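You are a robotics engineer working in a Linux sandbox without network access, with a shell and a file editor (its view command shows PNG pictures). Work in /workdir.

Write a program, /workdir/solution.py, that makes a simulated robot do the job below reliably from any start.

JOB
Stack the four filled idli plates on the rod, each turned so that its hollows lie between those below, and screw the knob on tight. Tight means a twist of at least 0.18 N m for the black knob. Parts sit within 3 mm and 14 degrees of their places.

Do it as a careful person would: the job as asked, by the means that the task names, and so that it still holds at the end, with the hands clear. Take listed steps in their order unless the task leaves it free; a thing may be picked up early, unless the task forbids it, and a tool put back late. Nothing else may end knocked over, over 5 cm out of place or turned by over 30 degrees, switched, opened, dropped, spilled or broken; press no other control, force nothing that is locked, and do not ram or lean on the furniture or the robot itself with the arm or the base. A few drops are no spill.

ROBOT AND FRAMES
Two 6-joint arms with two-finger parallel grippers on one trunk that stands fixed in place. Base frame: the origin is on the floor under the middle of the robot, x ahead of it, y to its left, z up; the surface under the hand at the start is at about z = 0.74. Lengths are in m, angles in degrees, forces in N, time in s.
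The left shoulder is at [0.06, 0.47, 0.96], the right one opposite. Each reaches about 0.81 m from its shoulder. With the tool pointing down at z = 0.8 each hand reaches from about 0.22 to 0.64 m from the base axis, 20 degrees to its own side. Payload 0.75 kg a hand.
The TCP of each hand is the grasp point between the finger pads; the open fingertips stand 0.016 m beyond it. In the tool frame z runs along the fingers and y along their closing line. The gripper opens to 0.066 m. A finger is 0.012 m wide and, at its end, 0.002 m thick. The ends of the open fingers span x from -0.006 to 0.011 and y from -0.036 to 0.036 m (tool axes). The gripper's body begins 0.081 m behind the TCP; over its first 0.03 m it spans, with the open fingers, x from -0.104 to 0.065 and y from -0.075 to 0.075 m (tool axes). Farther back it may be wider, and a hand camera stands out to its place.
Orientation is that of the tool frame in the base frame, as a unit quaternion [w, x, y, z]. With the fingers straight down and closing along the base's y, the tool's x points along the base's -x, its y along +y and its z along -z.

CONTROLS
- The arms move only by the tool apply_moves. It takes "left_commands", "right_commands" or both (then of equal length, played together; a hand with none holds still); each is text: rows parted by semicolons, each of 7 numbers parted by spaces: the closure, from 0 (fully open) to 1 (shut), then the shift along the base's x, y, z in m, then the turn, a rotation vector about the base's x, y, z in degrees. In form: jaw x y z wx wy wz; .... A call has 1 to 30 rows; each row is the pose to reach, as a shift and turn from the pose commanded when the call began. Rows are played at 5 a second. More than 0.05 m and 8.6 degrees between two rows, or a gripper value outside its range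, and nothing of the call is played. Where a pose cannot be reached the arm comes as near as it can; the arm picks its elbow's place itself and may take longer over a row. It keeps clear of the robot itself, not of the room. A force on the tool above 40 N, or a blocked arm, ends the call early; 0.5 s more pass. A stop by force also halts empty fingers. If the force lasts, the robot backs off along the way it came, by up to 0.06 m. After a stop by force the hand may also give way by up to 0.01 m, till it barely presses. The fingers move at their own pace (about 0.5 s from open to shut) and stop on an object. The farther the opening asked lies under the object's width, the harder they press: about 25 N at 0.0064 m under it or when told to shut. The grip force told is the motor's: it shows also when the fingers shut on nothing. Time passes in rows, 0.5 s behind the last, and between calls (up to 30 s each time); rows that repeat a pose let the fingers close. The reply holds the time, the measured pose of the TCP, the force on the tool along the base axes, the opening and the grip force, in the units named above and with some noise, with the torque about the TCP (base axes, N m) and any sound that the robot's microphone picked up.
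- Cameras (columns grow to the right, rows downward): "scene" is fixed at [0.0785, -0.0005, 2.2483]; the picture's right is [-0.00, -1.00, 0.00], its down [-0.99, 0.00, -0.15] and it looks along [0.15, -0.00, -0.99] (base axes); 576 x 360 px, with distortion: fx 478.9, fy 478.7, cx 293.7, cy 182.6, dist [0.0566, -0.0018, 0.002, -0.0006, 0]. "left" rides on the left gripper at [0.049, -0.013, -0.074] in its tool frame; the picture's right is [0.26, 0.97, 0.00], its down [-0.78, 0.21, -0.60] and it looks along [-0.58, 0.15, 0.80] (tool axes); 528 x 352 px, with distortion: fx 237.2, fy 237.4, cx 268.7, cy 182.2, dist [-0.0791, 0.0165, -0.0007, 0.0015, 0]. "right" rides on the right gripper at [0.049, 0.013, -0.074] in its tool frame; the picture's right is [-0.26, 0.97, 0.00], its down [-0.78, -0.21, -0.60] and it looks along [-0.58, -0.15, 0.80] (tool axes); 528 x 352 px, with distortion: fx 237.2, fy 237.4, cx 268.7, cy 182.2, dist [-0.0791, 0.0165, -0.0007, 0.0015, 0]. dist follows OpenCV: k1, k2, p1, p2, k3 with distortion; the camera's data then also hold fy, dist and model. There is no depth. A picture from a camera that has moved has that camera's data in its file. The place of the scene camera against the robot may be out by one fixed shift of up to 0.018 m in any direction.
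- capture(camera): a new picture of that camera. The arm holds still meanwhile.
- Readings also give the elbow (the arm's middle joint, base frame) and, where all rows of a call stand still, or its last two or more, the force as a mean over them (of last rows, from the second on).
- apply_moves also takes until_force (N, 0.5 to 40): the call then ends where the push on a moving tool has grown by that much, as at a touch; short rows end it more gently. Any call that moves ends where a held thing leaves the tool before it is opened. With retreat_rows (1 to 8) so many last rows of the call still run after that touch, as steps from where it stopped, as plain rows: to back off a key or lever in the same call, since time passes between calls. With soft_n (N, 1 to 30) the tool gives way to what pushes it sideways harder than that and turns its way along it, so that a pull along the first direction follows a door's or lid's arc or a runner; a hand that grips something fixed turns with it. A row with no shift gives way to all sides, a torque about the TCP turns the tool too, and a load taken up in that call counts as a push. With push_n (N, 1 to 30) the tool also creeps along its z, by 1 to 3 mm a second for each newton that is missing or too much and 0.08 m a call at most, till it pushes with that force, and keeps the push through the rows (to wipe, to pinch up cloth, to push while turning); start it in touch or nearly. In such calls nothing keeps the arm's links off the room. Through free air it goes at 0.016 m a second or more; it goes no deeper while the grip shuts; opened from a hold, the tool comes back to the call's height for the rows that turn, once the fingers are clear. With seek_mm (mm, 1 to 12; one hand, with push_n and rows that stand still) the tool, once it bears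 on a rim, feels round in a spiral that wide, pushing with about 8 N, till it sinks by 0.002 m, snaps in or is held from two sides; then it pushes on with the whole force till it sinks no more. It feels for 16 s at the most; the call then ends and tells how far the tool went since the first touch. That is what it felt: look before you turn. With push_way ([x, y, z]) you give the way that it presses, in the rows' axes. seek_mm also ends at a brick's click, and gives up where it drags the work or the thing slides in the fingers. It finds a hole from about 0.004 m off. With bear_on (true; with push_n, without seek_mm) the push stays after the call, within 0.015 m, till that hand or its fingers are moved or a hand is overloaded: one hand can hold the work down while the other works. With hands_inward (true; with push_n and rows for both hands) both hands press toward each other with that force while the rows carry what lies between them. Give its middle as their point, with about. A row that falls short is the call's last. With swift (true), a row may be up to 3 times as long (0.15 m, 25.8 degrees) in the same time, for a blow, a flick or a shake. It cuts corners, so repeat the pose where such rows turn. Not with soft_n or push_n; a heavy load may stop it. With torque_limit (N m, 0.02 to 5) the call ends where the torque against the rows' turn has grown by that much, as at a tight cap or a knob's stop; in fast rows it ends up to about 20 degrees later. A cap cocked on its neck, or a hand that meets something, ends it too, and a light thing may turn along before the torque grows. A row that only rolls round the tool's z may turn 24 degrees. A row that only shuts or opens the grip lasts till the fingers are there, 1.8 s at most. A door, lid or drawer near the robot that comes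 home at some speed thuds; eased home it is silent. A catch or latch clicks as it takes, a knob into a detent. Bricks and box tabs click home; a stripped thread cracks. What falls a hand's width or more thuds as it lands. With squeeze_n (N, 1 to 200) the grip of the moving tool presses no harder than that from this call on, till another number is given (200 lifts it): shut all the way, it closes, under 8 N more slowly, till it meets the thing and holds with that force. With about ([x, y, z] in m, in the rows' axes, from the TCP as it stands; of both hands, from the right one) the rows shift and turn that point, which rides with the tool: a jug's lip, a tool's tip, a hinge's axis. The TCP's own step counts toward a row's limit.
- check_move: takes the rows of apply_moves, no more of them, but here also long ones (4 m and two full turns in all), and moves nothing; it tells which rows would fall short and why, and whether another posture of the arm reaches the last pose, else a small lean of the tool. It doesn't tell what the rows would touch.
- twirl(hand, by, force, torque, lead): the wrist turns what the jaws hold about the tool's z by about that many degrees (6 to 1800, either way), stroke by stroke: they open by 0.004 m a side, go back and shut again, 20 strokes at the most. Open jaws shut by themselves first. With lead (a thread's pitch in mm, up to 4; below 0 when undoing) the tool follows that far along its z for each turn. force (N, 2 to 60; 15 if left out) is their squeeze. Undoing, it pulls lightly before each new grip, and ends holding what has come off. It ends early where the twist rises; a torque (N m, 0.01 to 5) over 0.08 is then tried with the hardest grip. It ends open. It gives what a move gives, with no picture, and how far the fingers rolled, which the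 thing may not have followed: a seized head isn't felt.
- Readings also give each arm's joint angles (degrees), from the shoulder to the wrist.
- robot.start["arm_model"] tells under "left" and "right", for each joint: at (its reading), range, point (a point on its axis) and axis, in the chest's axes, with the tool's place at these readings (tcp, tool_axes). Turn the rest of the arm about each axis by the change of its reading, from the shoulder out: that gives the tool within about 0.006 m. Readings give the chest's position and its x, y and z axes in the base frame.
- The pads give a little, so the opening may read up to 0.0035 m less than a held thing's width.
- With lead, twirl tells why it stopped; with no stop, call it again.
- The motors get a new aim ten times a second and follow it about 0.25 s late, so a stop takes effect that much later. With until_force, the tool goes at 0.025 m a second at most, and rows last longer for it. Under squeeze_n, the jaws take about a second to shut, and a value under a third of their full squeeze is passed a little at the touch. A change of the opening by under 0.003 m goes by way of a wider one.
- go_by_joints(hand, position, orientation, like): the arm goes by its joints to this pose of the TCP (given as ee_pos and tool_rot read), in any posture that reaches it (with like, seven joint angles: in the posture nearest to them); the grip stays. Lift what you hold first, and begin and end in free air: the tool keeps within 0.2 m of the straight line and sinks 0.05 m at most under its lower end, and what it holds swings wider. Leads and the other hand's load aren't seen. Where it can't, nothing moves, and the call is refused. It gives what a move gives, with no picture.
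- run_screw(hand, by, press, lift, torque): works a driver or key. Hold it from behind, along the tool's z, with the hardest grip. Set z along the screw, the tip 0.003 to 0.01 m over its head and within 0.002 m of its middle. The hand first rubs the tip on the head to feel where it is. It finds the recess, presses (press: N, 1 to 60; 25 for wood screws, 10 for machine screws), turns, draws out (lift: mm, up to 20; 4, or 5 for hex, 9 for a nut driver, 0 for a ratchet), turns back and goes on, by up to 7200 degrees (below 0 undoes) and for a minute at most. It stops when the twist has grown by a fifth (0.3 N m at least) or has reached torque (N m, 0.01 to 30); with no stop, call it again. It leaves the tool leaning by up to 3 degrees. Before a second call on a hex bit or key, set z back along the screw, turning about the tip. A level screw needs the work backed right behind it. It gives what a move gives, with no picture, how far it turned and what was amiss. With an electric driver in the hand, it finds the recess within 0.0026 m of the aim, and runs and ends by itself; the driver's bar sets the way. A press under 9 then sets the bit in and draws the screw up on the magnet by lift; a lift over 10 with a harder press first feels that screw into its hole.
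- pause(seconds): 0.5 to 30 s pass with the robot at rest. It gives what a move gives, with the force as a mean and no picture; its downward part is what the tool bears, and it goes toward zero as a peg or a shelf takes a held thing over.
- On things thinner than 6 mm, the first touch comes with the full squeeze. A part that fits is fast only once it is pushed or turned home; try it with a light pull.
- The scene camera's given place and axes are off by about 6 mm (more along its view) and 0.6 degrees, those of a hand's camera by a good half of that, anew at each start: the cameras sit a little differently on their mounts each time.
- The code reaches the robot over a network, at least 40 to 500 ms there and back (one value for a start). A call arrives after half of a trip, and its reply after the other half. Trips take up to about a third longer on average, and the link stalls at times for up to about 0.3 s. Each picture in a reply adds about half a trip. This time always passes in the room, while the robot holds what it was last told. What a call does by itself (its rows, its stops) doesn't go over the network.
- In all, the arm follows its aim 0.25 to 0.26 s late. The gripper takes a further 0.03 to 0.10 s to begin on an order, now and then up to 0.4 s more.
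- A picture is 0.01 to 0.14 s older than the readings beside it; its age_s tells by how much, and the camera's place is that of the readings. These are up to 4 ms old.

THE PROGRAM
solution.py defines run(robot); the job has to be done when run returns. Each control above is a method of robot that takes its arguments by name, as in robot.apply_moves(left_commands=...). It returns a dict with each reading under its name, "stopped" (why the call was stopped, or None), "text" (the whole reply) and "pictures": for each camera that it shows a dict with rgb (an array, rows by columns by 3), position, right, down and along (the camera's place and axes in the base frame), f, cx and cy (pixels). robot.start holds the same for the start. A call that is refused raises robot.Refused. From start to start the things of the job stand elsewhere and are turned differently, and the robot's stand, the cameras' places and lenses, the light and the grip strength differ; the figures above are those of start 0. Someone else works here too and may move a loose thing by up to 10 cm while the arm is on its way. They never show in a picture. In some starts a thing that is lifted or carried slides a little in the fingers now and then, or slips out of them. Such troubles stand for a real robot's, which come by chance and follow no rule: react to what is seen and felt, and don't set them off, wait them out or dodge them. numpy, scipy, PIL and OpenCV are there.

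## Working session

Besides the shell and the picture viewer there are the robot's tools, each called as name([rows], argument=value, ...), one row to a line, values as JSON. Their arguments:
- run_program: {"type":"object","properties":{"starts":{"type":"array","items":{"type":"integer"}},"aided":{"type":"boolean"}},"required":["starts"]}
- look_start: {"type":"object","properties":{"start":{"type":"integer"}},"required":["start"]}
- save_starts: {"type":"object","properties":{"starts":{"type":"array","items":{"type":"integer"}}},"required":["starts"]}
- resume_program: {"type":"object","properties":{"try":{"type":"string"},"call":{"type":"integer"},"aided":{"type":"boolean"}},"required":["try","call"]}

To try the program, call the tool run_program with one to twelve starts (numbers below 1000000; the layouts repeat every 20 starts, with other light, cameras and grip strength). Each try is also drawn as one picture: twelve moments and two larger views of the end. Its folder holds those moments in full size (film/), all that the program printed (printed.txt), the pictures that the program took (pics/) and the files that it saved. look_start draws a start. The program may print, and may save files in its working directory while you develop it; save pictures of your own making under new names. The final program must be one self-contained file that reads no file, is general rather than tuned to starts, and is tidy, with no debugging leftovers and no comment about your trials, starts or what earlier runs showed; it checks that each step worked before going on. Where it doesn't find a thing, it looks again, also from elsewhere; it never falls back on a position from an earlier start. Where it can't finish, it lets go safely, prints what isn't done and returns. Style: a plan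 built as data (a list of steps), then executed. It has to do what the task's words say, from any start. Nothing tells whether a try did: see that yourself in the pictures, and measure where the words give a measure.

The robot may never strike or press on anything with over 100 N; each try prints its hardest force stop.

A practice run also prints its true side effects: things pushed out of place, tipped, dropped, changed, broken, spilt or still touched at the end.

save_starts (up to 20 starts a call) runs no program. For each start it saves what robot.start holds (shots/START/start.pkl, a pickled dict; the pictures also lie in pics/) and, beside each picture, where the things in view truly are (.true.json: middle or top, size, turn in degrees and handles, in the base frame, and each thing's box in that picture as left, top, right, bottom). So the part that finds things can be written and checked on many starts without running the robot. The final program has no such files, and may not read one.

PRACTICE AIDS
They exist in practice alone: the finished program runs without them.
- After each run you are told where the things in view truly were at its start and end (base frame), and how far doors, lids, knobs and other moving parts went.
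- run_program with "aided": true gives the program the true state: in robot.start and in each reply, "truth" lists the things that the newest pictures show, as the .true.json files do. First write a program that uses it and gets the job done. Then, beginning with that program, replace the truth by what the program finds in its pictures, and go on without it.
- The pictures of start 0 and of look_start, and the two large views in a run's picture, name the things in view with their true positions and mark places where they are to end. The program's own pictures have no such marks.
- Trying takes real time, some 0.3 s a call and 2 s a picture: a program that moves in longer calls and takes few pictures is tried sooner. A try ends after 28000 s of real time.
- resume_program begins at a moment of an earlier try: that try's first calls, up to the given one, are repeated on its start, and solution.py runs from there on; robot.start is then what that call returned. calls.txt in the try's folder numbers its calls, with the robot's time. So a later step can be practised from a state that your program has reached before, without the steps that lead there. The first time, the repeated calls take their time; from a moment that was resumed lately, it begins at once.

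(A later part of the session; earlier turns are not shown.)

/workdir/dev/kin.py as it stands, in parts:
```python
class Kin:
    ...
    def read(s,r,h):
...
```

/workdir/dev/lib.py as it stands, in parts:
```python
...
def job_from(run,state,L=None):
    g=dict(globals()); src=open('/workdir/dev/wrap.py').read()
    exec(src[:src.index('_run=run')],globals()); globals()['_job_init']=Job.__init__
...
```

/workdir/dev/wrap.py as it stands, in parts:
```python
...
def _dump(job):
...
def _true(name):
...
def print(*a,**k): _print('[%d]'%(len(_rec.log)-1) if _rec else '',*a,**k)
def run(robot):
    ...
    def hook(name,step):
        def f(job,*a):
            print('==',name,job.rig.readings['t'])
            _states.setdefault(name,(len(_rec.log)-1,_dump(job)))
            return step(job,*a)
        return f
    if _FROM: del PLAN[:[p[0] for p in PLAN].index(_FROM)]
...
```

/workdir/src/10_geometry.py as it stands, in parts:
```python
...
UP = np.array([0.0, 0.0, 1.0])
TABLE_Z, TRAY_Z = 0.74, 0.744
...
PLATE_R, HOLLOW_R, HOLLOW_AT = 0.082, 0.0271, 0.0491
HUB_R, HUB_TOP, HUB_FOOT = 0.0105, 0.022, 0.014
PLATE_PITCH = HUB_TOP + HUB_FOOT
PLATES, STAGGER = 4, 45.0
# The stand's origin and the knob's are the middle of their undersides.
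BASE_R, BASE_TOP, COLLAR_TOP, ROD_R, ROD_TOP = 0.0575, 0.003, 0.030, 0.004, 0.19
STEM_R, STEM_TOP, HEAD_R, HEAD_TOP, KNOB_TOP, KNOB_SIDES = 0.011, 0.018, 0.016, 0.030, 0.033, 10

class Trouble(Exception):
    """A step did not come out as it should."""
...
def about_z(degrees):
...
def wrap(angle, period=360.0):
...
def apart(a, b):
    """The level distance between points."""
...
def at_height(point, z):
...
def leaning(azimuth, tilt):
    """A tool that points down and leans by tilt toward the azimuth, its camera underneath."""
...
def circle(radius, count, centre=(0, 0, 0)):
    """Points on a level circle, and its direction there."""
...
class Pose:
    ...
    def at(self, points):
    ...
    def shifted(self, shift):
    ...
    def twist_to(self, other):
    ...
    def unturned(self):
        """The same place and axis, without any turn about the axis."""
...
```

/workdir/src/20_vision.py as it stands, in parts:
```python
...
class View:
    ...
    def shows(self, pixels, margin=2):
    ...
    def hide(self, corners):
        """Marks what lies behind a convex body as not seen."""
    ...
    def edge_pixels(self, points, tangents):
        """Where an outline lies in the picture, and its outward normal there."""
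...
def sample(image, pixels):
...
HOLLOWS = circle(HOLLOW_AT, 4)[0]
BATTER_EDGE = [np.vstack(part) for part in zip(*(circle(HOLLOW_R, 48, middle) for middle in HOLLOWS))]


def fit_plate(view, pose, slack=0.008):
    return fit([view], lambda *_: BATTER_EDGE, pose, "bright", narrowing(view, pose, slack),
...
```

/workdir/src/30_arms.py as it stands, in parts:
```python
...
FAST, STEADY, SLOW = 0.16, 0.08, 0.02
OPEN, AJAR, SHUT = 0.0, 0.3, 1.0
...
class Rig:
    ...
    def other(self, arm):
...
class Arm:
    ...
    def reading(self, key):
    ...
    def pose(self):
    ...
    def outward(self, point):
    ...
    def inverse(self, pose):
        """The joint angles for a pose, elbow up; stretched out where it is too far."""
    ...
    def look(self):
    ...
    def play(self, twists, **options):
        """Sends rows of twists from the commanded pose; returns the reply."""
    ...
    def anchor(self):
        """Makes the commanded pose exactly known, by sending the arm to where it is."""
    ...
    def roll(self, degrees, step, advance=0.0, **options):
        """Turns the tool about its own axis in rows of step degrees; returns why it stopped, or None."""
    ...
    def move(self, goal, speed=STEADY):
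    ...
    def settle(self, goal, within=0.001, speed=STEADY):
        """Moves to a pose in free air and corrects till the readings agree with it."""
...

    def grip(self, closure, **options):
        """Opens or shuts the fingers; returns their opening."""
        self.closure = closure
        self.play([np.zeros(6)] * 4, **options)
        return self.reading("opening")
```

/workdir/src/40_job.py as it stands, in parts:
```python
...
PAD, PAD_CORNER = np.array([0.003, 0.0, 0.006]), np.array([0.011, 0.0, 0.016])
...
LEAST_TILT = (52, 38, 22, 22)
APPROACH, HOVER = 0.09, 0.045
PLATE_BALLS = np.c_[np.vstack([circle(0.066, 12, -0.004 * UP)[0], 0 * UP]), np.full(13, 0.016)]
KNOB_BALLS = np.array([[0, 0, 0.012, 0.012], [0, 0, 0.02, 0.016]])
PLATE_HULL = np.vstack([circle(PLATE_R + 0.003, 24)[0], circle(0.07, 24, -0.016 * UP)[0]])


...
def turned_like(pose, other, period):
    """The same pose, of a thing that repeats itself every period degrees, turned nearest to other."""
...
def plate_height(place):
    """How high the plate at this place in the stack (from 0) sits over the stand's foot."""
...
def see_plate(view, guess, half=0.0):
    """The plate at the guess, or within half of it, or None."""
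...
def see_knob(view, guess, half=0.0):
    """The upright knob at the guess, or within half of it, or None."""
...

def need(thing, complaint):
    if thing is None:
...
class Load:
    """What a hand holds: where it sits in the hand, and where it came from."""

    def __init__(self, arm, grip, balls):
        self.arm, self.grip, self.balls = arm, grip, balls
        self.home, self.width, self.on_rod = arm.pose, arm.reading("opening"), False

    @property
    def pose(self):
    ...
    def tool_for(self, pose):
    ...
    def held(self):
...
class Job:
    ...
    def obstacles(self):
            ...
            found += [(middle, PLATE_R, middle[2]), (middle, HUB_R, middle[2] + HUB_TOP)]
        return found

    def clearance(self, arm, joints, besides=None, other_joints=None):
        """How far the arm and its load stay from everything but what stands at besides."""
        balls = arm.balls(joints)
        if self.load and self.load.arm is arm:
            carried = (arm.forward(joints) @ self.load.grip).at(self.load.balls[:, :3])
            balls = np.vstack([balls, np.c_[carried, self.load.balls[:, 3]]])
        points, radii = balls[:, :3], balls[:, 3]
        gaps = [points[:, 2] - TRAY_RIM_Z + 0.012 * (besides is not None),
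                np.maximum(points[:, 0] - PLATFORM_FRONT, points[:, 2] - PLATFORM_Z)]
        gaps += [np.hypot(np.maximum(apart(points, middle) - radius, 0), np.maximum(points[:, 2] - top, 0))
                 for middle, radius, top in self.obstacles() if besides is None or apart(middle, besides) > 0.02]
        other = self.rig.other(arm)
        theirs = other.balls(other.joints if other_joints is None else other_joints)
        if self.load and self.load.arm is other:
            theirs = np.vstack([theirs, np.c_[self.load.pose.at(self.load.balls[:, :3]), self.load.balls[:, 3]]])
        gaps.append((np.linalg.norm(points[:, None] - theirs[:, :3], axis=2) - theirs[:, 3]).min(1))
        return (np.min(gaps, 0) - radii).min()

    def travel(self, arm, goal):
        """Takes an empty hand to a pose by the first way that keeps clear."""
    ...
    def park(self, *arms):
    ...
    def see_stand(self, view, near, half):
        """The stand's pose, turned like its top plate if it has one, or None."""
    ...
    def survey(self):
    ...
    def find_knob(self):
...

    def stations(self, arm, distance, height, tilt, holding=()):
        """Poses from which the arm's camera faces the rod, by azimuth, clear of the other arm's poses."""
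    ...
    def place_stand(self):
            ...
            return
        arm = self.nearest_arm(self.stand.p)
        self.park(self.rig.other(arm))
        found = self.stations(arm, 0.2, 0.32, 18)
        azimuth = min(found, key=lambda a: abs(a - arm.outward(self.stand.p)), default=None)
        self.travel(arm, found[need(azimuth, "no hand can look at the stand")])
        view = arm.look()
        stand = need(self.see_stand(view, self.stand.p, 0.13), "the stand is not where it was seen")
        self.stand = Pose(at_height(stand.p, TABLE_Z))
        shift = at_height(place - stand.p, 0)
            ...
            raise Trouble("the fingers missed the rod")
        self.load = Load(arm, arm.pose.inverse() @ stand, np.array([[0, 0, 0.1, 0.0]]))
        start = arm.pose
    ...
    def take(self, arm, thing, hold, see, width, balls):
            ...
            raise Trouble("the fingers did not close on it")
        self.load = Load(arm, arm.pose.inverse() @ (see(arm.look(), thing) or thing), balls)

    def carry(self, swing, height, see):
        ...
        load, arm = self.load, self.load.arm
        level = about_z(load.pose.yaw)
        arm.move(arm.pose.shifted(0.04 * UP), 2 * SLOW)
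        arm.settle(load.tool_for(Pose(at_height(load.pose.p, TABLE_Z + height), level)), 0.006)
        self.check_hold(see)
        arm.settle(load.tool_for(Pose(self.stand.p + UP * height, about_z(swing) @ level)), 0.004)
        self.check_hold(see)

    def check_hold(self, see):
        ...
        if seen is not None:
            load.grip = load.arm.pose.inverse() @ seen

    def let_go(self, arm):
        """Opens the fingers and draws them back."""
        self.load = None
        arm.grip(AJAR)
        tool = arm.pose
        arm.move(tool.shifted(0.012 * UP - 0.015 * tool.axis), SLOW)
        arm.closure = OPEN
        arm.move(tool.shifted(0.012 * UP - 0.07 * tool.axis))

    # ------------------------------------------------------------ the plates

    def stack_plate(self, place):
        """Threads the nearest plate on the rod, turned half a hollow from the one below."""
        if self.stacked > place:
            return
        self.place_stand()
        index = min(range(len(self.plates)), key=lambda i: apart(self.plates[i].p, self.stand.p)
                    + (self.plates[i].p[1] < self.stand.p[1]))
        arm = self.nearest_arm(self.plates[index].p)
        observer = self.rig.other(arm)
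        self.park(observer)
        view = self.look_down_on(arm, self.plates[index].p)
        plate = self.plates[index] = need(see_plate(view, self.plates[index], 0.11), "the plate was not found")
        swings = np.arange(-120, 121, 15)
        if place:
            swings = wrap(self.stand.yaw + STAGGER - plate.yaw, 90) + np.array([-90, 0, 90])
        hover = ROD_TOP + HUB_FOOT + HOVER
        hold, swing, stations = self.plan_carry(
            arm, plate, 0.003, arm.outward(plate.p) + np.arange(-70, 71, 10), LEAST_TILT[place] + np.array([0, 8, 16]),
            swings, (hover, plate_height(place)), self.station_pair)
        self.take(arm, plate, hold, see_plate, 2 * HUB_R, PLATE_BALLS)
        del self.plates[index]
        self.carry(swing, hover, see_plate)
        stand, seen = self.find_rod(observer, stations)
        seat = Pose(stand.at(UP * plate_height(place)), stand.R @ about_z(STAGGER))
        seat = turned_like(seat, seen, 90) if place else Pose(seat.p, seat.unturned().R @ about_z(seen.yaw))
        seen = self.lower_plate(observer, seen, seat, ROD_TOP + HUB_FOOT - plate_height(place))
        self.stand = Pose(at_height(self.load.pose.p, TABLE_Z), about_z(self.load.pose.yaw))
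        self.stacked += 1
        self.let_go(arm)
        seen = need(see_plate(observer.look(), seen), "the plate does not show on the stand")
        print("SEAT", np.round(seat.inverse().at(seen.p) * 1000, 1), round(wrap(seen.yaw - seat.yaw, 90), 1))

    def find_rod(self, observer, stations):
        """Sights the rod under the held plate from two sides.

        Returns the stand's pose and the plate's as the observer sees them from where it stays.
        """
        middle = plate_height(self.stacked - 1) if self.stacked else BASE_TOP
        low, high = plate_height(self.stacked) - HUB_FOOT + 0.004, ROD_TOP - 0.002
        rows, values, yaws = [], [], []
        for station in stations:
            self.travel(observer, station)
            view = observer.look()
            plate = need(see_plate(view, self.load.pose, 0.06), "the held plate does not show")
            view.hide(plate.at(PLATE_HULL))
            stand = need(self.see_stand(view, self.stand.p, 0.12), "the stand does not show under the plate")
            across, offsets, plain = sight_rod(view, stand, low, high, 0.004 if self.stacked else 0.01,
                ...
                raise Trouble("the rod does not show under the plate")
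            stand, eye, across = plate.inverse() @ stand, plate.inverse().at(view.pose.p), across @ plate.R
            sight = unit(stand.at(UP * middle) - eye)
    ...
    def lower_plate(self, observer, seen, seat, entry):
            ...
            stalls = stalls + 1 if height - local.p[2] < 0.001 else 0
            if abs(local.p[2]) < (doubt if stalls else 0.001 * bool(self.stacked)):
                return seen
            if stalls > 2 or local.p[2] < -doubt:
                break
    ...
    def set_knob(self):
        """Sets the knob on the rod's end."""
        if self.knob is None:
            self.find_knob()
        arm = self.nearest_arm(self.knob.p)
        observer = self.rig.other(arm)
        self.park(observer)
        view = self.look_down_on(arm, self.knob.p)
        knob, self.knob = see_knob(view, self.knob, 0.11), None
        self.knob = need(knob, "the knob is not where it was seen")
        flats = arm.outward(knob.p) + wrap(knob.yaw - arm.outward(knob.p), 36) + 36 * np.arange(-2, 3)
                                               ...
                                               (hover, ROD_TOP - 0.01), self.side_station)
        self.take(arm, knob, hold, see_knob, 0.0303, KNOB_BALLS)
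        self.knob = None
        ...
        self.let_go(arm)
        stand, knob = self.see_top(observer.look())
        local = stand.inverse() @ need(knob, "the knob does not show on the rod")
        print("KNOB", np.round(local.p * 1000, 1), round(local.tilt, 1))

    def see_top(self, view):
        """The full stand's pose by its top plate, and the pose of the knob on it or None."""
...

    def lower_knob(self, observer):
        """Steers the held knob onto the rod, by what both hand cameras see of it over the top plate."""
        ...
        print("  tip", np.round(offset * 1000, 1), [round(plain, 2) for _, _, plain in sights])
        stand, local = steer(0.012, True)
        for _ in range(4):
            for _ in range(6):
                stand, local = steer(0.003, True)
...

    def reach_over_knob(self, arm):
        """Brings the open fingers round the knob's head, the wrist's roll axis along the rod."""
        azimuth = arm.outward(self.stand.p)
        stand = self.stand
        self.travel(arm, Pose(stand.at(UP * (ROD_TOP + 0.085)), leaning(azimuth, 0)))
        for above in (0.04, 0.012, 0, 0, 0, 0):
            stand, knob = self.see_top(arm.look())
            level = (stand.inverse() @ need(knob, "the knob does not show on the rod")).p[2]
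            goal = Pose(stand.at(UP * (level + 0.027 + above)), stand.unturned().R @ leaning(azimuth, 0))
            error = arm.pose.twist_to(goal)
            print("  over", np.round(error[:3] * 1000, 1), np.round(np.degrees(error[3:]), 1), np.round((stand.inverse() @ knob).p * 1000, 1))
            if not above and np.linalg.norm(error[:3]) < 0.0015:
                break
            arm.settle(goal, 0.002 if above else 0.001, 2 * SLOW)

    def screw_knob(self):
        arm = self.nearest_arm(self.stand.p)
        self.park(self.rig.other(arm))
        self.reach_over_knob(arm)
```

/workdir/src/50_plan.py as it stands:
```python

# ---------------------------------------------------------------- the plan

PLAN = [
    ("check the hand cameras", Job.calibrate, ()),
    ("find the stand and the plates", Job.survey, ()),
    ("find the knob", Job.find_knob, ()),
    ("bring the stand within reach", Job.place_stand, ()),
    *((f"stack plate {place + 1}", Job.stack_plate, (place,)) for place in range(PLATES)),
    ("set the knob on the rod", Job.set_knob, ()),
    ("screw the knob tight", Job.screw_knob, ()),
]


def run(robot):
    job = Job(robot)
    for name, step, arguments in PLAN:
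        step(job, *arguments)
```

View /tmp/m0.png

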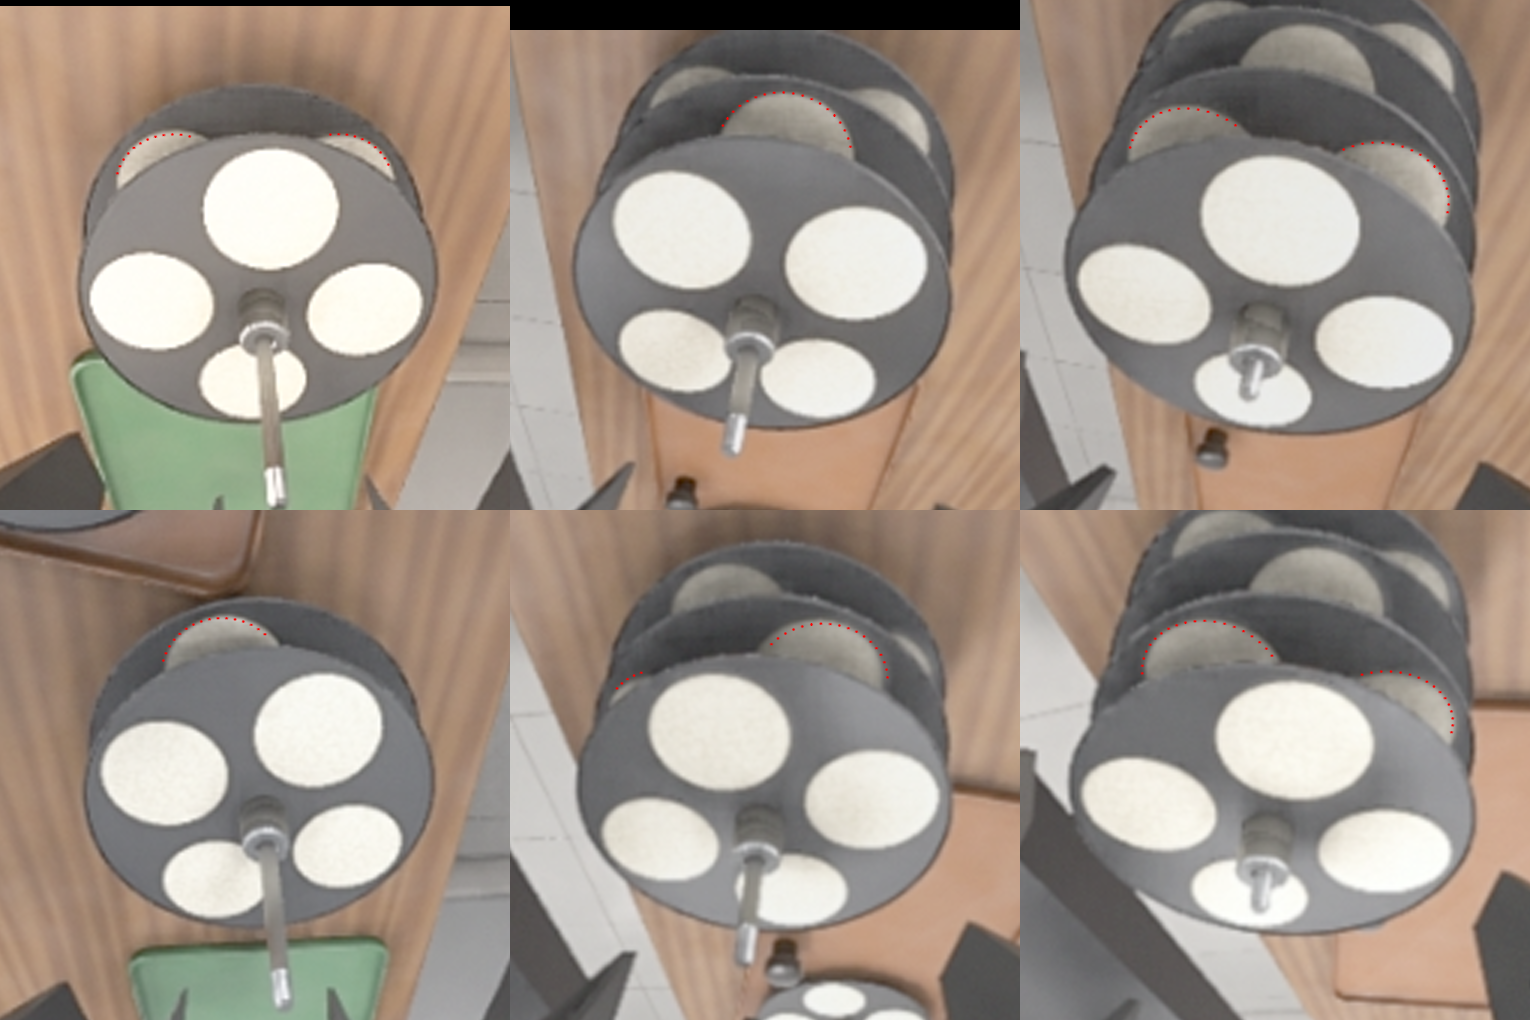

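```bash
cd /workdir; python3 - <<'E'
import re
def sub(f,a,b):
    s=open(f).read(); assert s.count(a)==1,(s.count(a),a); open(f,'w').write(s.replace(a,b))
V='src/20_vision.py'; J='src/40_job.py'
sub(V,'''for middle in HOLLOWS))]

''','''for middle in HOLLOWS))]
PLATE_HULL = np.vstack([circle(PLATE_R + 0.003, 24)[0], circle(0.07, 24, -0.016 * UP)[0]])

''')
sub(V,'''    return found


# ---------------------------------------------------------------- the stand
''','''    return found


def stagger_error(view, top):
    """By how much a stacked plate is turned past its place, from what shows of the one below."""
    view.hide(top.at(PLATE_HULL))
    errors, scores = np.arange(-45, 45, 1.5), []
    for error in errors:
        below = top @ Pose(-PLATE_PITCH * UP, about_z(-STAGGER - error))
        pixels, normals = view.edge_pixels(below.at(BATTER_EDGE[0]), BATTER_EDGE[1] @ below.R.T)
        fall = (sample(view.tone, pixels - 1.5 * normals) - sample(view.tone, pixels + 1.5 * normals)).mean(1)
        scores.append(np.clip(fall, -20, 20) @ view.shows(pixels))
    if max(scores) < 100:
        raise Trouble("the plate under the top one does not show")
    return errors[np.argmax(ndimage.gaussian_filter1d(scores, 1.5, mode="wrap"))]


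# ---------------------------------------------------------------- the stand
''')
sub(J,'''PLATE_HULL = np.vstack([circle(PLATE_R + 0.003, 24)[0], circle(0.07, 24, -0.016 * UP)[0]])
''','''KNOB_WIDTH, STROKE, STROKE_SINK = 0.030, 288, 0.001
# The wrist's twist at rest that counts as tight: the 0.18 N m asked, its own friction and a margin.
TIGHT = 0.33
''')
sub(J,'''    """What a hand holds: where it sits in the hand, and where it came from."""

    def __init__(self, arm, grip, balls):
        self.arm, self.grip, self.balls = arm, grip, balls
        self.home, self.width, self.on_rod = arm.pose, arm.reading("opening"), False
''','''    """What a hand holds: where it sits in the hand, and where it came from."""

    def __init__(self, arm, home, balls):
        self.arm, self.home, self.balls = arm, home, balls
        self.grip = self.first_grip = arm.pose.inverse() @ home
        self.width, self.on_rod = arm.reading("opening"), False
''')
sub(J,"Load(arm, arm.pose.inverse() @ stand, np.array([[0, 0, 0.1, 0.0]]))","Load(arm, stand, np.array([[0, 0, 0.1, 0.0]]))")
sub(J,"Load(arm, arm.pose.inverse() @ (see(arm.look(), thing) or thing), balls)","Load(arm, see(arm.look(), thing) or thing, balls)")
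sub(J,'''        level = about_z(load.pose.yaw)
        arm.move(arm.pose.shifted(0.04 * UP), 2 * SLOW)
        arm.settle(load.tool_for(Pose(at_height(load.pose.p, TABLE_Z + height), level)), 0.006)
        self.check_hold(see)
        arm.settle(load.tool_for(Pose(self.stand.p + UP * height, about_z(swing) @ level)), 0.004)
        self.check_hold(see)
''','''        arm.move(arm.pose.shifted(0.04 * UP), 2 * SLOW)
        self.check_hold(see)
        for place, turned in ((load.home.p, 0), (self.stand.p, swing)):
            arm.settle(load.tool_for(Pose(at_height(place, TABLE_Z + height), about_z(turned) @ load.home.R)), 0.006)
            self.check_hold(see)
''')
sub(J,'''            load.grip = load.arm.pose.inverse() @ seen

''','''            load.grip = load.arm.pose.inverse() @ seen
        slide = load.grip.inverse().at(PAD) - load.first_grip.inverse().at(PAD)
        print("  hold", seen is not None, np.round(slide * 1000, 1), np.round(np.degrees(load.first_grip.twist_to(load.grip)[3:]), 1), load.arm.reading("opening"))
        if np.linalg.norm(slide) > 0.008:
            raise Trouble("it has slid too far in the fingers")

''')
sub(J,'''        arm.move(tool.shifted(0.012 * UP - 0.07 * tool.axis))

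''','''        arm.move(tool.shifted(0.012 * UP - 0.07 * tool.axis))

    def put_back(self):
        """Draws the load off the rod and sets it down where it was taken."""
        load, arm = self.load, self.load.arm
        if load.on_rod:
            rise = TABLE_Z + ROD_TOP + HOVER - load.pose.p[2]
            arm.move(arm.pose.shifted(max(rise, 0.02) * load.pose.axis), 1.5 * SLOW)
            load.on_rod = False
        above = max(load.pose.p[2] - load.home.p[2], 0.03)
        for height, speed in ((above, STEADY), (0.03, STEADY), (0.008, SLOW)):
            arm.settle(load.tool_for(load.home.shifted(height * UP)), 0.004, speed)
        arm.move(load.tool_for(load.home.shifted(-0.003 * UP)), SLOW)

    def clear_hands(self):
        """Empties the hands without dropping anything, and parks them."""
        load = self.load
        if load:
            if load.held() and apart(load.home.p, self.stand.p) > 0.03:
                self.put_back()
            elif load.on_rod and load.balls is PLATE_BALLS and apart(load.home.p, self.stand.p) > 0.03:
                self.stacked += 1
        for arm in self.arms:
            if arm.closure != OPEN or self.clearance(arm, arm.joints) < 0.015:
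                self.let_go(arm)
        self.park(*self.arms)

    def recover(self):
        self.clear_hands()
        if self.stand is not None:
            self.survey()

''')
s=open(J).read()
a=s.index('    def stack_plate(self, place):'); b=s.index('    def find_rod(self')
s=s[:a]+'''    def stack_plate(self, place):
        """Gets a plate onto the rod and checks that it sits there, turned half a hollow from the one below."""
        view = self.thread_plate(place) if self.stacked == place else self.look_at_stand()
        for _ in range(3):
            top = self.see_top(view) @ Pose(UP * plate_height(place))
            error = stagger_error(view, top) if place else 0
            print("SEAT", np.round(top.p, 4), error, [(c, y) for c, y, t in _true("plate")])
            if abs(error) < 8:
                return
            self.turn_plate(top, -error)
            view = self.look_at_stand()
        raise Trouble("the plate's hollows do not lie between those below")

    def thread_plate(self, place):
        """Takes the nearest plate and lowers it down the rod; returns a picture of the outcome."""
        self.place_stand()
        index = min(range(len(self.plates)), key=lambda i: apart(self.plates[i].p, self.stand.p)
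                    + (self.plates[i].p[1] < self.stand.p[1]))
        arm = self.nearest_arm(self.plates[index].p)
        observer = self.rig.other(arm)
        self.park(observer)
        view = self.look_down_on(arm, self.plates[index].p)
        plate = self.plates[index] = need(see_plate(view, self.plates[index], 0.11), "the plate was not found")
        swings = np.arange(-120, 121, 15)
        if place:
            swings = wrap(self.stand.yaw + STAGGER - plate.yaw, 90) + np.array([-90, 0, 90])
        hover = ROD_TOP + HUB_FOOT + HOVER
        hold, swing, stations = self.plan_plate(arm, plate, place, swings, hover, self.station_pair)
        self.take(arm, plate, hold, see_plate, 2 * HUB_R, PLATE_BALLS)
        del self.plates[index]
        self.carry(swing, hover, see_plate)
        stand, seen = self.find_rod(observer, stations)
        seat = Pose(stand.at(UP * plate_height(place)), stand.R @ about_z(STAGGER))
        seat = turned_like(seat, seen, 90) if place else Pose(seat.p, seat.unturned().R @ about_z(seen.yaw))
        self.lower_plate(observer, seen, seat, ROD_TOP + HUB_FOOT - plate_height(place))
        self.stand = Pose(at_height(self.load.pose.p, TABLE_Z), about_z(self.load.pose.yaw))
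        self.stacked += 1
        self.let_go(arm)
        return observer.look()

    def plan_plate(self, arm, plate, place, swings, hover, watch):
        azimuths, tilts = arm.outward(plate.p) + np.arange(-70, 71, 10), LEAST_TILT[place] + np.array([0, 8, 16])
        return self.plan_carry(arm, plate, 0.003, azimuths, tilts, swings, (hover, plate_height(place)), watch)

    def turn_plate(self, top, by):
        """Lifts the top plate a little and turns it on the rod."""
        arm, place = self.nearest_arm(top.p), self.stacked - 1
        self.park(self.rig.other(arm))
        top = need(see_plate(self.look_down_on(arm, top.p), top, 0.05), "the top plate does not show")
        hold, _, _ = self.plan_plate(arm, top, place, [by], plate_height(place), lambda *_: True)
        self.take(arm, top, hold, see_plate, 2 * HUB_R, PLATE_BALLS)
        for lift, turned in ((0.005, 0), (0.005, by), (0, by)):
            arm.settle(self.load.tool_for(self.load.home @ Pose(lift * UP, about_z(turned))), 0.002, SLOW)
        self.let_go(arm)

'''+s[b:]
a=s.index('    def see_top(self, view):'); b=s.index('    def lower_knob(self')
s=s[:a]+s[b:]
a=s.index('    def reach_over_knob(self')
s=s[:a]+'''    def reach_over_knob(self, arm):
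        """Brings the open fingers round the knob's head, the wrist's roll axis along the rod.

        Returns how far the knob stands above its seat.
        """
        azimuth = arm.outward(self.stand.p)
        self.travel(arm, Pose(self.stand.at(UP * (ROD_TOP + 0.085)), leaning(azimuth, 0)))
        arm.anchor()
        for above in (0.04, 0.012, 0, 0, 0, 0):
            view = arm.look()
            stand = self.see_top(view)
            gap = need(knob_gap(view, stand), "the knob does not show on the rod")
            goal = Pose(stand.at(UP * (STACK_TOP + gap + 0.027 + above)), stand.unturned().R @ leaning(azimuth, 0))
            error = arm.pose.twist_to(goal)
            print("  over", np.round(error[:3] * 1000, 1), np.round(np.degrees(error[3:]), 1), round(gap * 1000, 1), _true("knob"))
            if not above and np.linalg.norm(goal.p - arm.pose.p) < 0.0015:
                break
            arm.settle(goal, 0.002 if above else 0.001, 2 * SLOW)
        return gap

    def grip_knob(self, arm):
        if abs(arm.grip(SHUT) - KNOB_WIDTH) > 0.004:
            raise Trouble("the fingers did not close on the knob")

    def screw_knob(self):
        """Runs the knob down its thread till it is felt and seen to be seated, then tightens it."""
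        arm = self.nearest_arm(self.stand.p)
        self.park(self.rig.other(arm))
        resists = False
        for _ in range(7):
            if self.reach_over_knob(arm) < 0.0015 and resists:
                if self.tighten(arm):
                    return
                resists = False
            else:
                resists = self.spin(arm)
        raise Trouble("the knob does not get tight")

    def spin(self, arm):
        """Gives the knob a few long strokes; returns whether it resisted."""
        for stroke in range(5):
            arm.grip(AJAR)
            arm.roll(-STROKE if stroke else -STROKE / 2, 22)
            self.grip_knob(arm)
            stopped = arm.roll(STROKE, 14, STROKE_SINK, torque_limit=0.1)
            print("  stroke", arm.reading("opening"), arm.reading("moment"), arm.reading("wrist_force"), arm.pose.p, _true("knob"), _true("rod"))
            if stopped:
                break
        self.let_go(arm)
        return bool(stopped)

    def tighten(self, arm):
        """Turns the seated knob on slowly, pressing so that the stand stays; returns whether it got tight."""
        self.grip_knob(arm)
        for push in np.repeat([10, 14, 18, 22], [5, 3, 3, 3]).tolist():
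            arm.wait(5, push_n=push)
            stopped = arm.roll(7, 1, push_n=push)
            arm.wait(4)
            twist = -np.dot(arm.reading("moment"), arm.pose.axis)
            print("  tighten", push, round(twist, 2), arm.reading("opening"), arm.reading("wrist_force"), arm.reading("joint angles")[6], arm.pose.p, _true("knob"), _true("rod"))
            if stopped or twist > TIGHT:
                break
        arm.roll(-1.5, 0.5)
        arm.wait(12, push_n=1)
        print("  eased", arm.reading("wrist_force"), arm.pose.p)
        self.let_go(arm)
        return not stopped and twist > TIGHT

    def inspect(self):
        """Takes a last look at the stand, and parks the hands."""
        view = self.look_at_stand()
        stand = self.see_top(view)
        gap = need(knob_gap(view, stand), "the knob does not show on the rod")
        error = stagger_error(view, stand @ Pose(UP * plate_height(PLATES - 1)))
        print("FINAL", round(gap * 1000, 1), error)
        self.park(*self.arms)
        if abs(error) > 12:
            raise Trouble("the top plate has turned")
'''
open(J,'w').write(s)
sub(J,'''        if self.knob is None:
            self.find_knob()
        arm = self.nearest_arm(self.knob.p)
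''','''        if self.knob is None:
            view = self.look_at_stand()
            self.knob_on = knob_gap(view, self.see_top(view)) is not None
            if self.knob_on:
                return
            self.find_knob()
        arm = self.nearest_arm(self.knob.p)
''')
sub(J,"see_knob, 0.0303, KNOB_BALLS","see_knob, KNOB_WIDTH, KNOB_BALLS")
sub(J,'''        stand, knob = self.see_top(observer.look())
        local = stand.inverse() @ need(knob, "the knob does not show on the rod")
        print("KNOB", np.round(local.p * 1000, 1), round(local.tilt, 1))
''','''        view = observer.look()
        gap = need(knob_gap(view, self.see_top(view)), "the knob does not show on the rod")
        print("KNOB", round(gap * 1000, 1), _true("knob"))
''')
sub(J,'''def need(thing, complaint):''','''def knob_gap(view, stand):
    """How far the knob on the rod stands above the top plate's hub, or None if it is not there."""
    knob = see_knob(view, stand @ Pose(UP * (STACK_TOP + 0.004)))
    place = None if knob is None else stand.inverse().at(knob.p)
    return None if place is None or apart(place, 0) > 0.01 else place[2] - STACK_TOP


def need(thing, complaint):''')
sub(J,'''    def stations(self, arm, distance, height, tilt, holding=()):''','''    def look_at_stand(self):
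        """A picture of the stand from above and aside, by the nearer hand."""
        arm = self.nearest_arm(self.stand.p)
        self.park(self.rig.other(arm))
        found = self.stations(arm, 0.2, 0.32, 18)
        azimuth = min(found, key=lambda a: abs(a - arm.outward(self.stand.p)), default=None)
        self.travel(arm, found[need(azimuth, "no hand can look at the stand")])
        return arm.look()

    def see_top(self, view):
        """Follows the stand by its top plate; returns its pose as this view has it."""
        height = UP * plate_height(self.stacked - 1)
        plate = need(see_plate(view, self.stand.shifted(height), 0.11), "the top plate does not show")
        self.stand = Pose(at_height(plate.p, TABLE_Z), about_z(plate.yaw))
        return plate @ Pose(-height)

    def stations(self, arm, distance, height, tilt, holding=()):''')
sub(J,'''        arm = self.nearest_arm(self.stand.p)
        self.park(self.rig.other(arm))
        found = self.stations(arm, 0.2, 0.32, 18)
        azimuth = min(found, key=lambda a: abs(a - arm.outward(self.stand.p)), default=None)
        self.travel(arm, found[need(azimuth, "no hand can look at the stand")])
        view = arm.look()
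        stand = need(self.see_stand(view, self.stand.p, 0.13), "the stand is not where it was seen")
''','''        arm = self.nearest_arm(self.stand.p)
        stand = need(self.see_stand(self.look_at_stand(), self.stand.p, 0.13), "the stand is not where it was seen")
        azimuth = arm.outward(stand.p)
''')
sub(J,'''            stand, eye, across = plate.inverse()''','''            if apart(stand.p, plate.p) > 0.04:
                raise Trouble("the stand has been moved")
            stand, eye, across = plate.inverse()''')
sub(J,'''self.stacked)):
                return seen
''','''self.stacked)):
                return
''')
sub(J,'''        stand, local = steer(0.012, True)
''','''        stand, local = steer(0.012, True)
        load.on_rod = True
''')
sub('src/10_geometry.py','''# The stand's origin''','''# The stand's origin''')
sub('src/10_geometry.py','''STEM_R, STEM_TOP''','''STACK_TOP = COLLAR_TOP + PLATES * PLATE_PITCH
STEM_R, STEM_TOP''')
sub('src/30_arms.py','''        self.closure = closure
        self.play([np.zeros(6)] * 4, **options)
''','''        self.closure = closure
        self.wait(4)
''')
sub('src/30_arms.py','''    def grip(self, closure, **options):''','''    def wait(self, rows, **options):
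        self.play([np.zeros(6)] * rows, **options)

    def grip(self, closure):''')
open('src/50_plan.py','w').write('''

# ---------------------------------------------------------------- the plan

PLAN = [
    ("check the hand cameras", Job.calibrate, ()),
    ("find the stand and the plates", Job.survey, ()),
    ("find the knob", Job.find_knob, ()),
    ("bring the stand within reach", Job.place_stand, ()),
    *((f"stack plate {place + 1}", Job.stack_plate, (place,)) for place in range(PLATES)),
    ("set the knob on the rod", Job.set_knob, ()),
    ("screw the knob tight", Job.screw_knob, ()),
    ("look the work over", Job.inspect, ()),
]
ATTEMPTS = 5


def attempt(name, step, *arguments):
    """Runs one step; returns whether it worked."""
    try:
        step(*arguments)
    except Exception as trouble:
        print(f"Could not {name}: {trouble}.")
        return False
    return True


def run(robot):
    job = Job(robot)
    for number, (name, step, arguments) in enumerate(PLAN):
        for repeat in range(ATTEMPTS):
            if (not repeat or attempt("start afresh", job.recover)) and attempt(name, step, job, *arguments):
                break
        else:
            attempt("clear the hands", job.clear_hands)
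            print("Not done: " + "; ".join(name for name, _, _ in PLAN[number:]) + ".")
            return
    print("Done: the plates are stacked and the knob is tight.")
''')
sub('dev/wrap.py','''            return step(job,*a)
''','''            try: return step(job,*a)
            except Trouble: raise
            except Exception: _print(_tb.format_exc()); raise
''')
sub('dev/wrap.py','''            _states.setdefault(name,(len(_rec.log)-1,_dump(job)))''','''            _states[name+"'"*sum(k.rstrip("'")==name for k in _states)]=(len(_rec.log)-1,_dump(job))''')
E
./build.sh dev/wrap.py; grep -n "def set_knob" -A 32 src/40_job.py
```

```text
586:    def set_knob(self):
587-        """Sets the knob on the rod's end."""
588-        if self.knob is None:
589-            view = self.look_at_stand()
590-            self.knob_on = knob_gap(view, self.see_top(view)) is not None
591-            if self.knob_on:
592-                return
593-            self.find_knob()
594-        arm = self.nearest_arm(self.knob.p)
595-        observer = self.rig.other(arm)
596-        self.park(observer)
597-        view = self.look_down_on(arm, self.knob.p)
598-        knob, self.knob = see_knob(view, self.knob, 0.11), None
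599-        self.knob = need(knob, "the knob is not where it was seen")
600-        flats = arm.outward(knob.p) + wrap(knob.yaw - arm.outward(knob.p), 36) + 36 * np.arange(-2, 3)
601-        hover = ROD_TOP + 0.03
602-        hold, swing, station = self.plan_carry(arm, knob, 0.014, flats, (25, 33, 41), np.arange(-120, 121, 15),
603-                                               (hover, ROD_TOP - 0.01), self.side_station)
604-        self.take(arm, knob, hold, see_knob, KNOB_WIDTH, KNOB_BALLS)
605-        self.knob = None
606-        self.carry(swing, hover, see_knob)
607-        self.travel(observer, station)
608-        self.lower_knob(observer)
609-        self.knob_on = True
610-        self.let_go(arm)
611-        view = observer.look()
612-        gap = need(knob_gap(view, self.see_top(view)), "the knob does not show on the rod")
613-        print("KNOB", round(gap * 1000, 1), _true("knob"))
614-
615-    def lower_knob(self, observer):
616-        """Steers the held knob onto the rod, by what both hand cameras see of it over the top plate."""
617-        load, arm = self.load, self.load.arm
618-        height = UP * plate_height(PLATES - 1)
```

run_program(starts=[0,1,2], aided=true)

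```text
start 0: the program ran to its end; ended at 836 s after 538 calls; force stops 1, the hardest at 40 N; side effects: none; picture: runs/018_start0/film.png
truly, at the start (base frame, m): idli stand rod middle [0.425, 0.05, 0.835], turned -91.0 degrees; idli plate middle [0.342, 0.445, 0.762], turned 101.0 degrees; idli plate middle [0.328, 0.226, 0.762], turned -169.0 degrees; idli plate middle [0.405, -0.142, 0.762], turned 152.0 degrees; idli plate middle [0.402, -0.342, 0.762], turned 110.0 degrees; black knob middle [0.331, -0.241, 0.76], turned 89.0 degrees; long green tray middle [0.344, 0.345, 0.746], turned -89.0 degrees; long brown tray middle [0.403, -0.242, 0.746], turned -91.0 degrees
truly, at the end (base frame, m): idli stand rod middle [0.347, 0.031, 0.835], turned -5.0 degrees; idli plate middle [0.347, 0.03, 0.824], turned 166.0 degrees; idli plate middle [0.347, 0.031, 0.788], turned -55.0 degrees; idli plate middle [0.347, 0.031, 0.86], turned -149.0 degrees; idli plate middle [0.347, 0.031, 0.896], turned 166.0 degrees; black knob middle [0.347, 0.031, 0.93], turned 55.0 degrees; long green tray middle [0.344, 0.345, 0.746], turned -89.0 degrees; long brown tray middle [0.403, -0.242, 0.746], turned -91.0 degrees
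over [ 0.8 -0.7 -9. ] [-0.   0.2  0.1] 0.6 [([0.345, 0.035, 0.934], 48.0, 0)]
[461]   over [ 0.5 -0.7  4.7] [-0.3 -0.2  0.1] 1.2 [([0.345, 0.035, 0.934], 48.0, 0)]
[463]   over [ 0.3 -0.5 -0. ] [-0.2 -0.2  0.1] 0.9 [([0.345, 0.035, 0.934], 48.0, 0)]
[467]   stroke 0.0304 [-0.39, -0.17, 0.03] [-8.3, 11.2, -7.7] [0.3417 0.0323 0.9453] [([0.345, 0.037, 0.933], 121.0, 0)] []
[471]   stroke 0.0304 [0.21, 0.09, 0.06] [5.3, -11.1, -0.2] [0.341  0.0295 0.9478] [([0.342, 0.035, 0.932], -166.0, 1)] []
[475]   stroke 0.0303 [-0.18, 0.15, 0.02] [2.1, -2.2, -0.3] [0.3421 0.0326 0.9468] [([0.347, 0.037, 0.931], -93.0, 0)] []
[479]   stopped: stopped in row 13 (left hand): the torque grew by the amount asked; the commanded pose is now the measured one
[479]   stroke 0.0304 [0.29, 0.17, -0.15] [5.2, -8.6, 5.8] [0.3398 0.0305 0.9478] [([0.343, 0.035, 0.93], 108.0, 0)] []
[485]   over [ -2.1  -0.5 -40.5] [-1.9 -0.3  0.4] -8.1 [([0.343, 0.035, 0.93], 108.0, 0)]
[489]   over [ -0.4   0.7 -24.2] [0.3 0.  0.1] -4.0 [([0.343, 0.035, 0.93], 108.0, 0)]
[494]   over [ -0.3   0.5 -10.4] [-0.2 -0.2 -0.1] -3.0 [([0.343, 0.035, 0.93], 108.0, 0)]
[499]   over [-0.4  0.5  1.4] [ 0.  -0.1 -0.1] -2.3 [([0.343, 0.035, 0.93], 108.0, 0)]
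[502]   over [ 0.9 -0.4 -0.7] [0.  0.  0.1] -2.3 [([0.343, 0.035, 0.93], 108.0, 0)]
[506]   tighten 10 0.09 0.0303 [-6.7, 9.6, 5.1] -6.7 [0.341  0.0308 0.9404] [([0.345, 0.033, 0.93], 102.0, 0)] []
[509]   tighten 10 0.14 0.0304 [0.5, 2.3, 16.5] -13.6 [0.3435 0.0295 0.94  ] [([0.347, 0.032, 0.93], 95.0, 0)] []
[512]   tighten 10 0.13 0.0304 [0.9, 0.7, 13.1] -20.4 [0.3436 0.0296 0.94  ] [([0.347, 0.032, 0.93], 89.0, 0)] []
[515]   tighten 10 0.16 0.0303 [-0.1, 1.8, 10.1] -27.6 [0.3439 0.0295 0.9399] [([0.347, 0.032, 0.93], 82.0, 0)] []
[518]   tighten 10 0.22 0.0303 [3.0, -2.2, 14.4] -34.4 [0.3439 0.0296 0.9398] [([0.347, 0.031, 0.93], 76.0, 0)] []
[521]   tighten 14 0.12 0.03 [2.5, -3.1, 22.3] -41.4 [0.345  0.0283 0.9388] [([0.348, 0.031, 0.93], 72.0, 0)] []
[524]   tighten 14 0.29 0.0295 [-0.7, 5.7, 15.0] -47.8 [0.3451 0.0282 0.9386] [([0.348, 0.031, 0.93], 66.0, 0)] []
[527]   tighten 14 0.33 0.0295 [-2.0, 4.4, 20.4] -54.7 [0.3452 0.0277 0.9383] [([0.348, 0.03, 0.93], 61.0, 0)] []
[530]   tighten 18 0.34 0.0295 [5.2, -5.9, 24.4] -61.8 [0.346  0.0269 0.938 ] [([0.348, 0.03, 0.93], 56.0, 0)] []
[532]   eased [1.5, -0.2, 5.8] [0.3448 0.0281 0.9381]
[535] == look the work over 829.7
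[537] FINAL -5.4 0.0
[538] Done: the plates are stacked and the knob is tight.

start 1: the program ran to its end; ended at 985 s after 511 calls; force stops 0; side effects: none; picture: runs/018_start1/film.png
truly, at the start (base frame, m): idli stand rod middle [0.456, 0.093, 0.835], turned -62.0 degrees; idli plate middle [0.364, 0.515, 0.762], turned 97.0 degrees; idli plate middle [0.354, 0.316, 0.762], turned 119.0 degrees; idli plate middle [0.458, -0.125, 0.762], turned 154.0 degrees; idli plate middle [0.464, -0.325, 0.762], turned 112.0 degrees; black knob middle [0.389, -0.226, 0.76], turned 91.0 degrees; long green tray middle [0.359, 0.416, 0.746], turned -93.0 degrees; long brown tray middle [0.461, -0.225, 0.746], turned -89.0 degrees
truly, at the end (base frame, m): idli stand rod middle [0.372, 0.074, 0.835], turned -89.0 degrees; idli plate middle [0.371, 0.073, 0.824], turned -13.0 degrees; idli plate middle [0.372, 0.073, 0.788], turned 123.0 degrees; idli plate middle [0.372, 0.074, 0.86], turned 122.0 degrees; idli plate middle [0.371, 0.073, 0.896], turned 74.0 degrees; black knob middle [0.372, 0.074, 0.93], turned -16.0 degrees; long green tray middle [0.359, 0.415, 0.746], turned -93.0 degrees
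0.0, 0)]
[431]   over [ -0.4  -0.1 -24.3] [ 0.4  0.1 -0.1] -0.2 [([0.367, 0.077, 0.933], 50.0, 0)]
[435]   over [ -0.7  -0.4 -10.1] [-0.3 -0.   0. ] 0.7 [([0.367, 0.077, 0.933], 50.0, 0)]
[444]   over [ 1.3 -0.6  3.6] [-0.2 -0.2  0. ] 1.0 [([0.367, 0.077, 0.933], 50.0, 0)]
[451]   over [ 0.6 -0.1 -0.1] [ 0.1  0.  -0.1] 0.9 [([0.367, 0.077, 0.933], 50.0, 0)]
[455]   stroke 0.0304 [-0.34, 0.07, 0.07] [-2.7, 3.9, -0.1] [0.3636 0.074  0.9424] [([0.366, 0.077, 0.932], 122.0, 0)] [([0.366, 0.077, 0.835], -79.0, 0)]
[459]   stroke 0.0301 [0.24, 0.12, 0.07] [-1.7, 1.2, 1.4] [0.3645 0.0739 0.9409] [([0.366, 0.077, 0.931], -165.0, 0)] [([0.366, 0.077, 0.835], -79.0, 0)]
[463]   stopped: stopped in row 13 (left hand): the torque grew by the amount asked; the commanded pose is now the measured one
[463]   stroke 0.0303 [0.25, 0.04, -0.16] [2.5, -3.3, 1.5] [0.3644 0.0739 0.9401] [([0.366, 0.077, 0.93], 28.0, 0)] [([0.366, 0.077, 0.835], -79.0, 0)]
[469]   over [ -1.7  -0.3 -40.9] [-1.2  0.1  0.5] -5.0 [([0.366, 0.077, 0.93], 28.0, 0)]
[473]   over [  0.3   0.3 -25.8] [0.2 0.1 0.1] -2.3 [([0.366, 0.077, 0.93], 28.0, 0)]
[476]   over [ -1.    0.8 -11.1] [ 0.4  0.3 -0.2] -2.0 [([0.366, 0.077, 0.93], 28.0, 0)]
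[481]   over [-0.2  0.8  1.1] [-0.1 -0.1 -0. ] -1.7 [([0.366, 0.077, 0.93], 28.0, 0)]
[485]   tighten 10 0.11 0.0305 [2.0, -0.4, 10.0] -6.3 [0.3694 0.0722 0.9404] [([0.37, 0.076, 0.93], 22.0, 0)] [([0.37, 0.076, 0.835], -84.0, 0)]
[488]   tighten 10 0.08 0.0305 [3.5, -3.3, 13.4] -13.4 [0.3696 0.0718 0.9403] [([0.371, 0.075, 0.93], 15.0, 0)] [([0.371, 0.075, 0.835], -84.0, 0)]
[491]   tighten 10 0.22 0.0305 [6.8, -4.9, 16.3] -20.0 [0.3698 0.0717 0.9401] [([0.371, 0.075, 0.93], 9.0, 0)] [([0.371, 0.075, 0.835], -85.0, 0)]
[494]   tighten 10 0.27 0.0302 [4.3, -3.4, 15.3] -26.9 [0.3699 0.0717 0.94  ] [([0.371, 0.075, 0.93], 2.0, 0)] [([0.371, 0.075, 0.835], -85.0, 0)]
[497]   tighten 10 0.26 0.0299 [3.1, -3.4, 14.5] -33.9 [0.3699 0.0716 0.9399] [([0.371, 0.075, 0.93], -4.0, 0)] [([0.371, 0.075, 0.835], -85.0, 0)]
[500]   tighten 14 0.26 0.0303 [-0.3, 2.4, 18.3] -40.8 [0.3714 0.0698 0.9398] [([0.373, 0.073, 0.93], -10.0, 0)] [([0.373, 0.073, 0.835], -88.0, 0)]
[503]   tighten 14 0.39 0.0298 [2.7, -4.0, 20.5] -47.6 [0.3717 0.0697 0.9392] [([0.373, 0.073, 0.93], -15.0, 0)] [([0.373, 0.073, 0.835], -89.0, 0)]
[505]   eased [-2.0, 3.8, 4.6] [0.3707 0.0706 0.9391]
[508] == look the work over 977.3
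[510] FINAL -3.5 -1.5
[511] Done: the plates are stacked and the knob is tight.

start 2: the program ran to its end; ended at 725 s after 495 calls; force stops 0; side effects: none; picture: runs/018_start2/film.png
truly, at the start (base frame, m): idli stand rod middle [0.475, 0.062, 0.835], turned -92.0 degrees; idli plate middle [0.386, 0.495, 0.762], turned 95.0 degrees; idli plate middle [0.369, 0.295, 0.762], turned 117.0 degrees; idli plate middle [0.421, -0.138, 0.762], turned 144.0 degrees; idli plate middle [0.392, -0.336, 0.762], turned 102.0 degrees; black knob middle [0.335, -0.227, 0.76], turned 81.0 degrees; long brown tray middle [0.407, -0.237, 0.746], turned -99.0 degrees
truly, at the end (base frame, m): idli stand rod middle [0.379, 0.077, 0.835], turned 25.0 degrees; idli plate middle [0.379, 0.076, 0.824], turned -113.0 degrees; idli plate middle [0.38, 0.077, 0.788], turned 113.0 degrees; idli plate middle [0.379, 0.077, 0.86], turned -67.0 degrees; idli plate middle [0.379, 0.077, 0.896], turned -25.0 degrees; black knob middle [0.379, 0.077, 0.93], turned 108.0 degrees; long green tray middle [0.378, 0.395, 0.746], turned -95.0 degrees; long brown tray middle [0.407, -0.237, 0.746], turned -99.0 degrees
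0.377, 0.076, 0.933], 44.0, 0)] [([0.377, 0.076, 0.835], -135.0, 0)]
[425]   over [ -2.7   3.2 -36.3] [-6.3 -0.9  0.6] -2.5 [([0.377, 0.076, 0.933], 44.0, 0)]
[428]   over [ -0.4  -0.1 -23.3] [ 0.  -0.1  0.1] 0.5 [([0.377, 0.076, 0.933], 44.0, 0)]
[432]   over [ -0.8   0.7 -12.2] [ 0.4 -0.  -0.4] 1.1 [([0.377, 0.076, 0.933], 44.0, 0)]
[436]   over [0.3 1.4 0.7] [-0.3 -0.2  0.1] 1.5 [([0.377, 0.076, 0.933], 44.0, 0)]
[440]   over [-0.4  0.  -0.1] [0.  0.2 0.1] 1.5 [([0.377, 0.076, 0.933], 44.0, 0)]
[444]   stroke 0.0302 [-0.02, 0.3, 0.06] [7.0, -6.1, 0.0] [0.374  0.0779 0.946 ] [([0.378, 0.079, 0.933], 117.0, 0)] [([0.378, 0.08, 0.835], 172.0, 0)]
[448]   stroke 0.0301 [0.06, 0.19, 0.01] [6.8, -8.6, -0.5] [0.3733 0.0771 0.9466] [([0.374, 0.08, 0.932], -169.0, 0)] [([0.375, 0.08, 0.835], 60.0, 0)]
[452]   stroke 0.0304 [0.09, -0.05, 0.06] [3.3, -3.7, 0.5] [0.3733 0.0771 0.9473] [([0.374, 0.079, 0.931], -97.0, 0)] [([0.374, 0.079, 0.835], 41.0, 0)]
[456]   stopped: stopped in row 11 (left hand): the torque grew by the amount asked; the commanded pose is now the measured one
[456]   stroke 0.0299 [0.26, -0.01, -0.16] [-0.6, 1.0, -0.2] [0.373  0.0763 0.9476] [([0.374, 0.079, 0.93], 140.0, 0)] [([0.374, 0.079, 0.835], 31.0, 0)]
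[462]   over [ -2.8   2.1 -41.4] [-1.4 -0.  -0.2] -5.1 [([0.374, 0.079, 0.93], 141.0, 0)]
[465]   over [ -0.1   0.3 -23.8] [-0.1 -0.2 -0. ] -2.2 [([0.374, 0.079, 0.93], 141.0, 0)]
[467]   over [  0.3   0.2 -12.7] [0.4 0.2 0.2] -1.7 [([0.374, 0.079, 0.93], 141.0, 0)]
[471]   over [-1.2  0.8  0.3] [-0.2 -0.1 -0. ] -1.2 [([0.374, 0.079, 0.93], 141.0, 0)]
[475]   tighten 10 0.13 0.0301 [-4.0, 6.7, 8.3] -7.3 [0.3763 0.0759 0.9424] [([0.378, 0.078, 0.93], 135.0, 0)] [([0.378, 0.078, 0.835], 28.0, 0)]
[478]   tighten 10 0.15 0.0301 [-1.4, 2.4, 13.0] -14.1 [0.3766 0.0756 0.9423] [([0.378, 0.078, 0.93], 128.0, 0)] [([0.378, 0.078, 0.835], 27.0, 0)]
[481]   tighten 10 0.24 0.0301 [3.4, -3.7, 14.3] -21.0 [0.3771 0.0755 0.9423] [([0.378, 0.078, 0.93], 121.0, 0)] [([0.378, 0.078, 0.835], 27.0, 0)]
[484]   tighten 10 0.32 0.0302 [2.2, -0.2, 14.7] -27.6 [0.3773 0.0753 0.9423] [([0.379, 0.077, 0.93], 115.0, 0)] [([0.379, 0.077, 0.835], 27.0, 0)]
[487]   tighten 10 0.37 0.0302 [0.0, 2.4, 11.4] -34.7 [0.3779 0.0745 0.9422] [([0.379, 0.076, 0.93], 108.0, 0)] [([0.38, 0.076, 0.835], 25.0, 0)]
[489]   eased [-2.1, 5.0, 5.0] [0.3776 0.0747 0.9422]
[492] == look the work over 720.5
[494] FINAL -3.0 -3.0
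[495] Done: the plates are stacked and the knob is tight.
```

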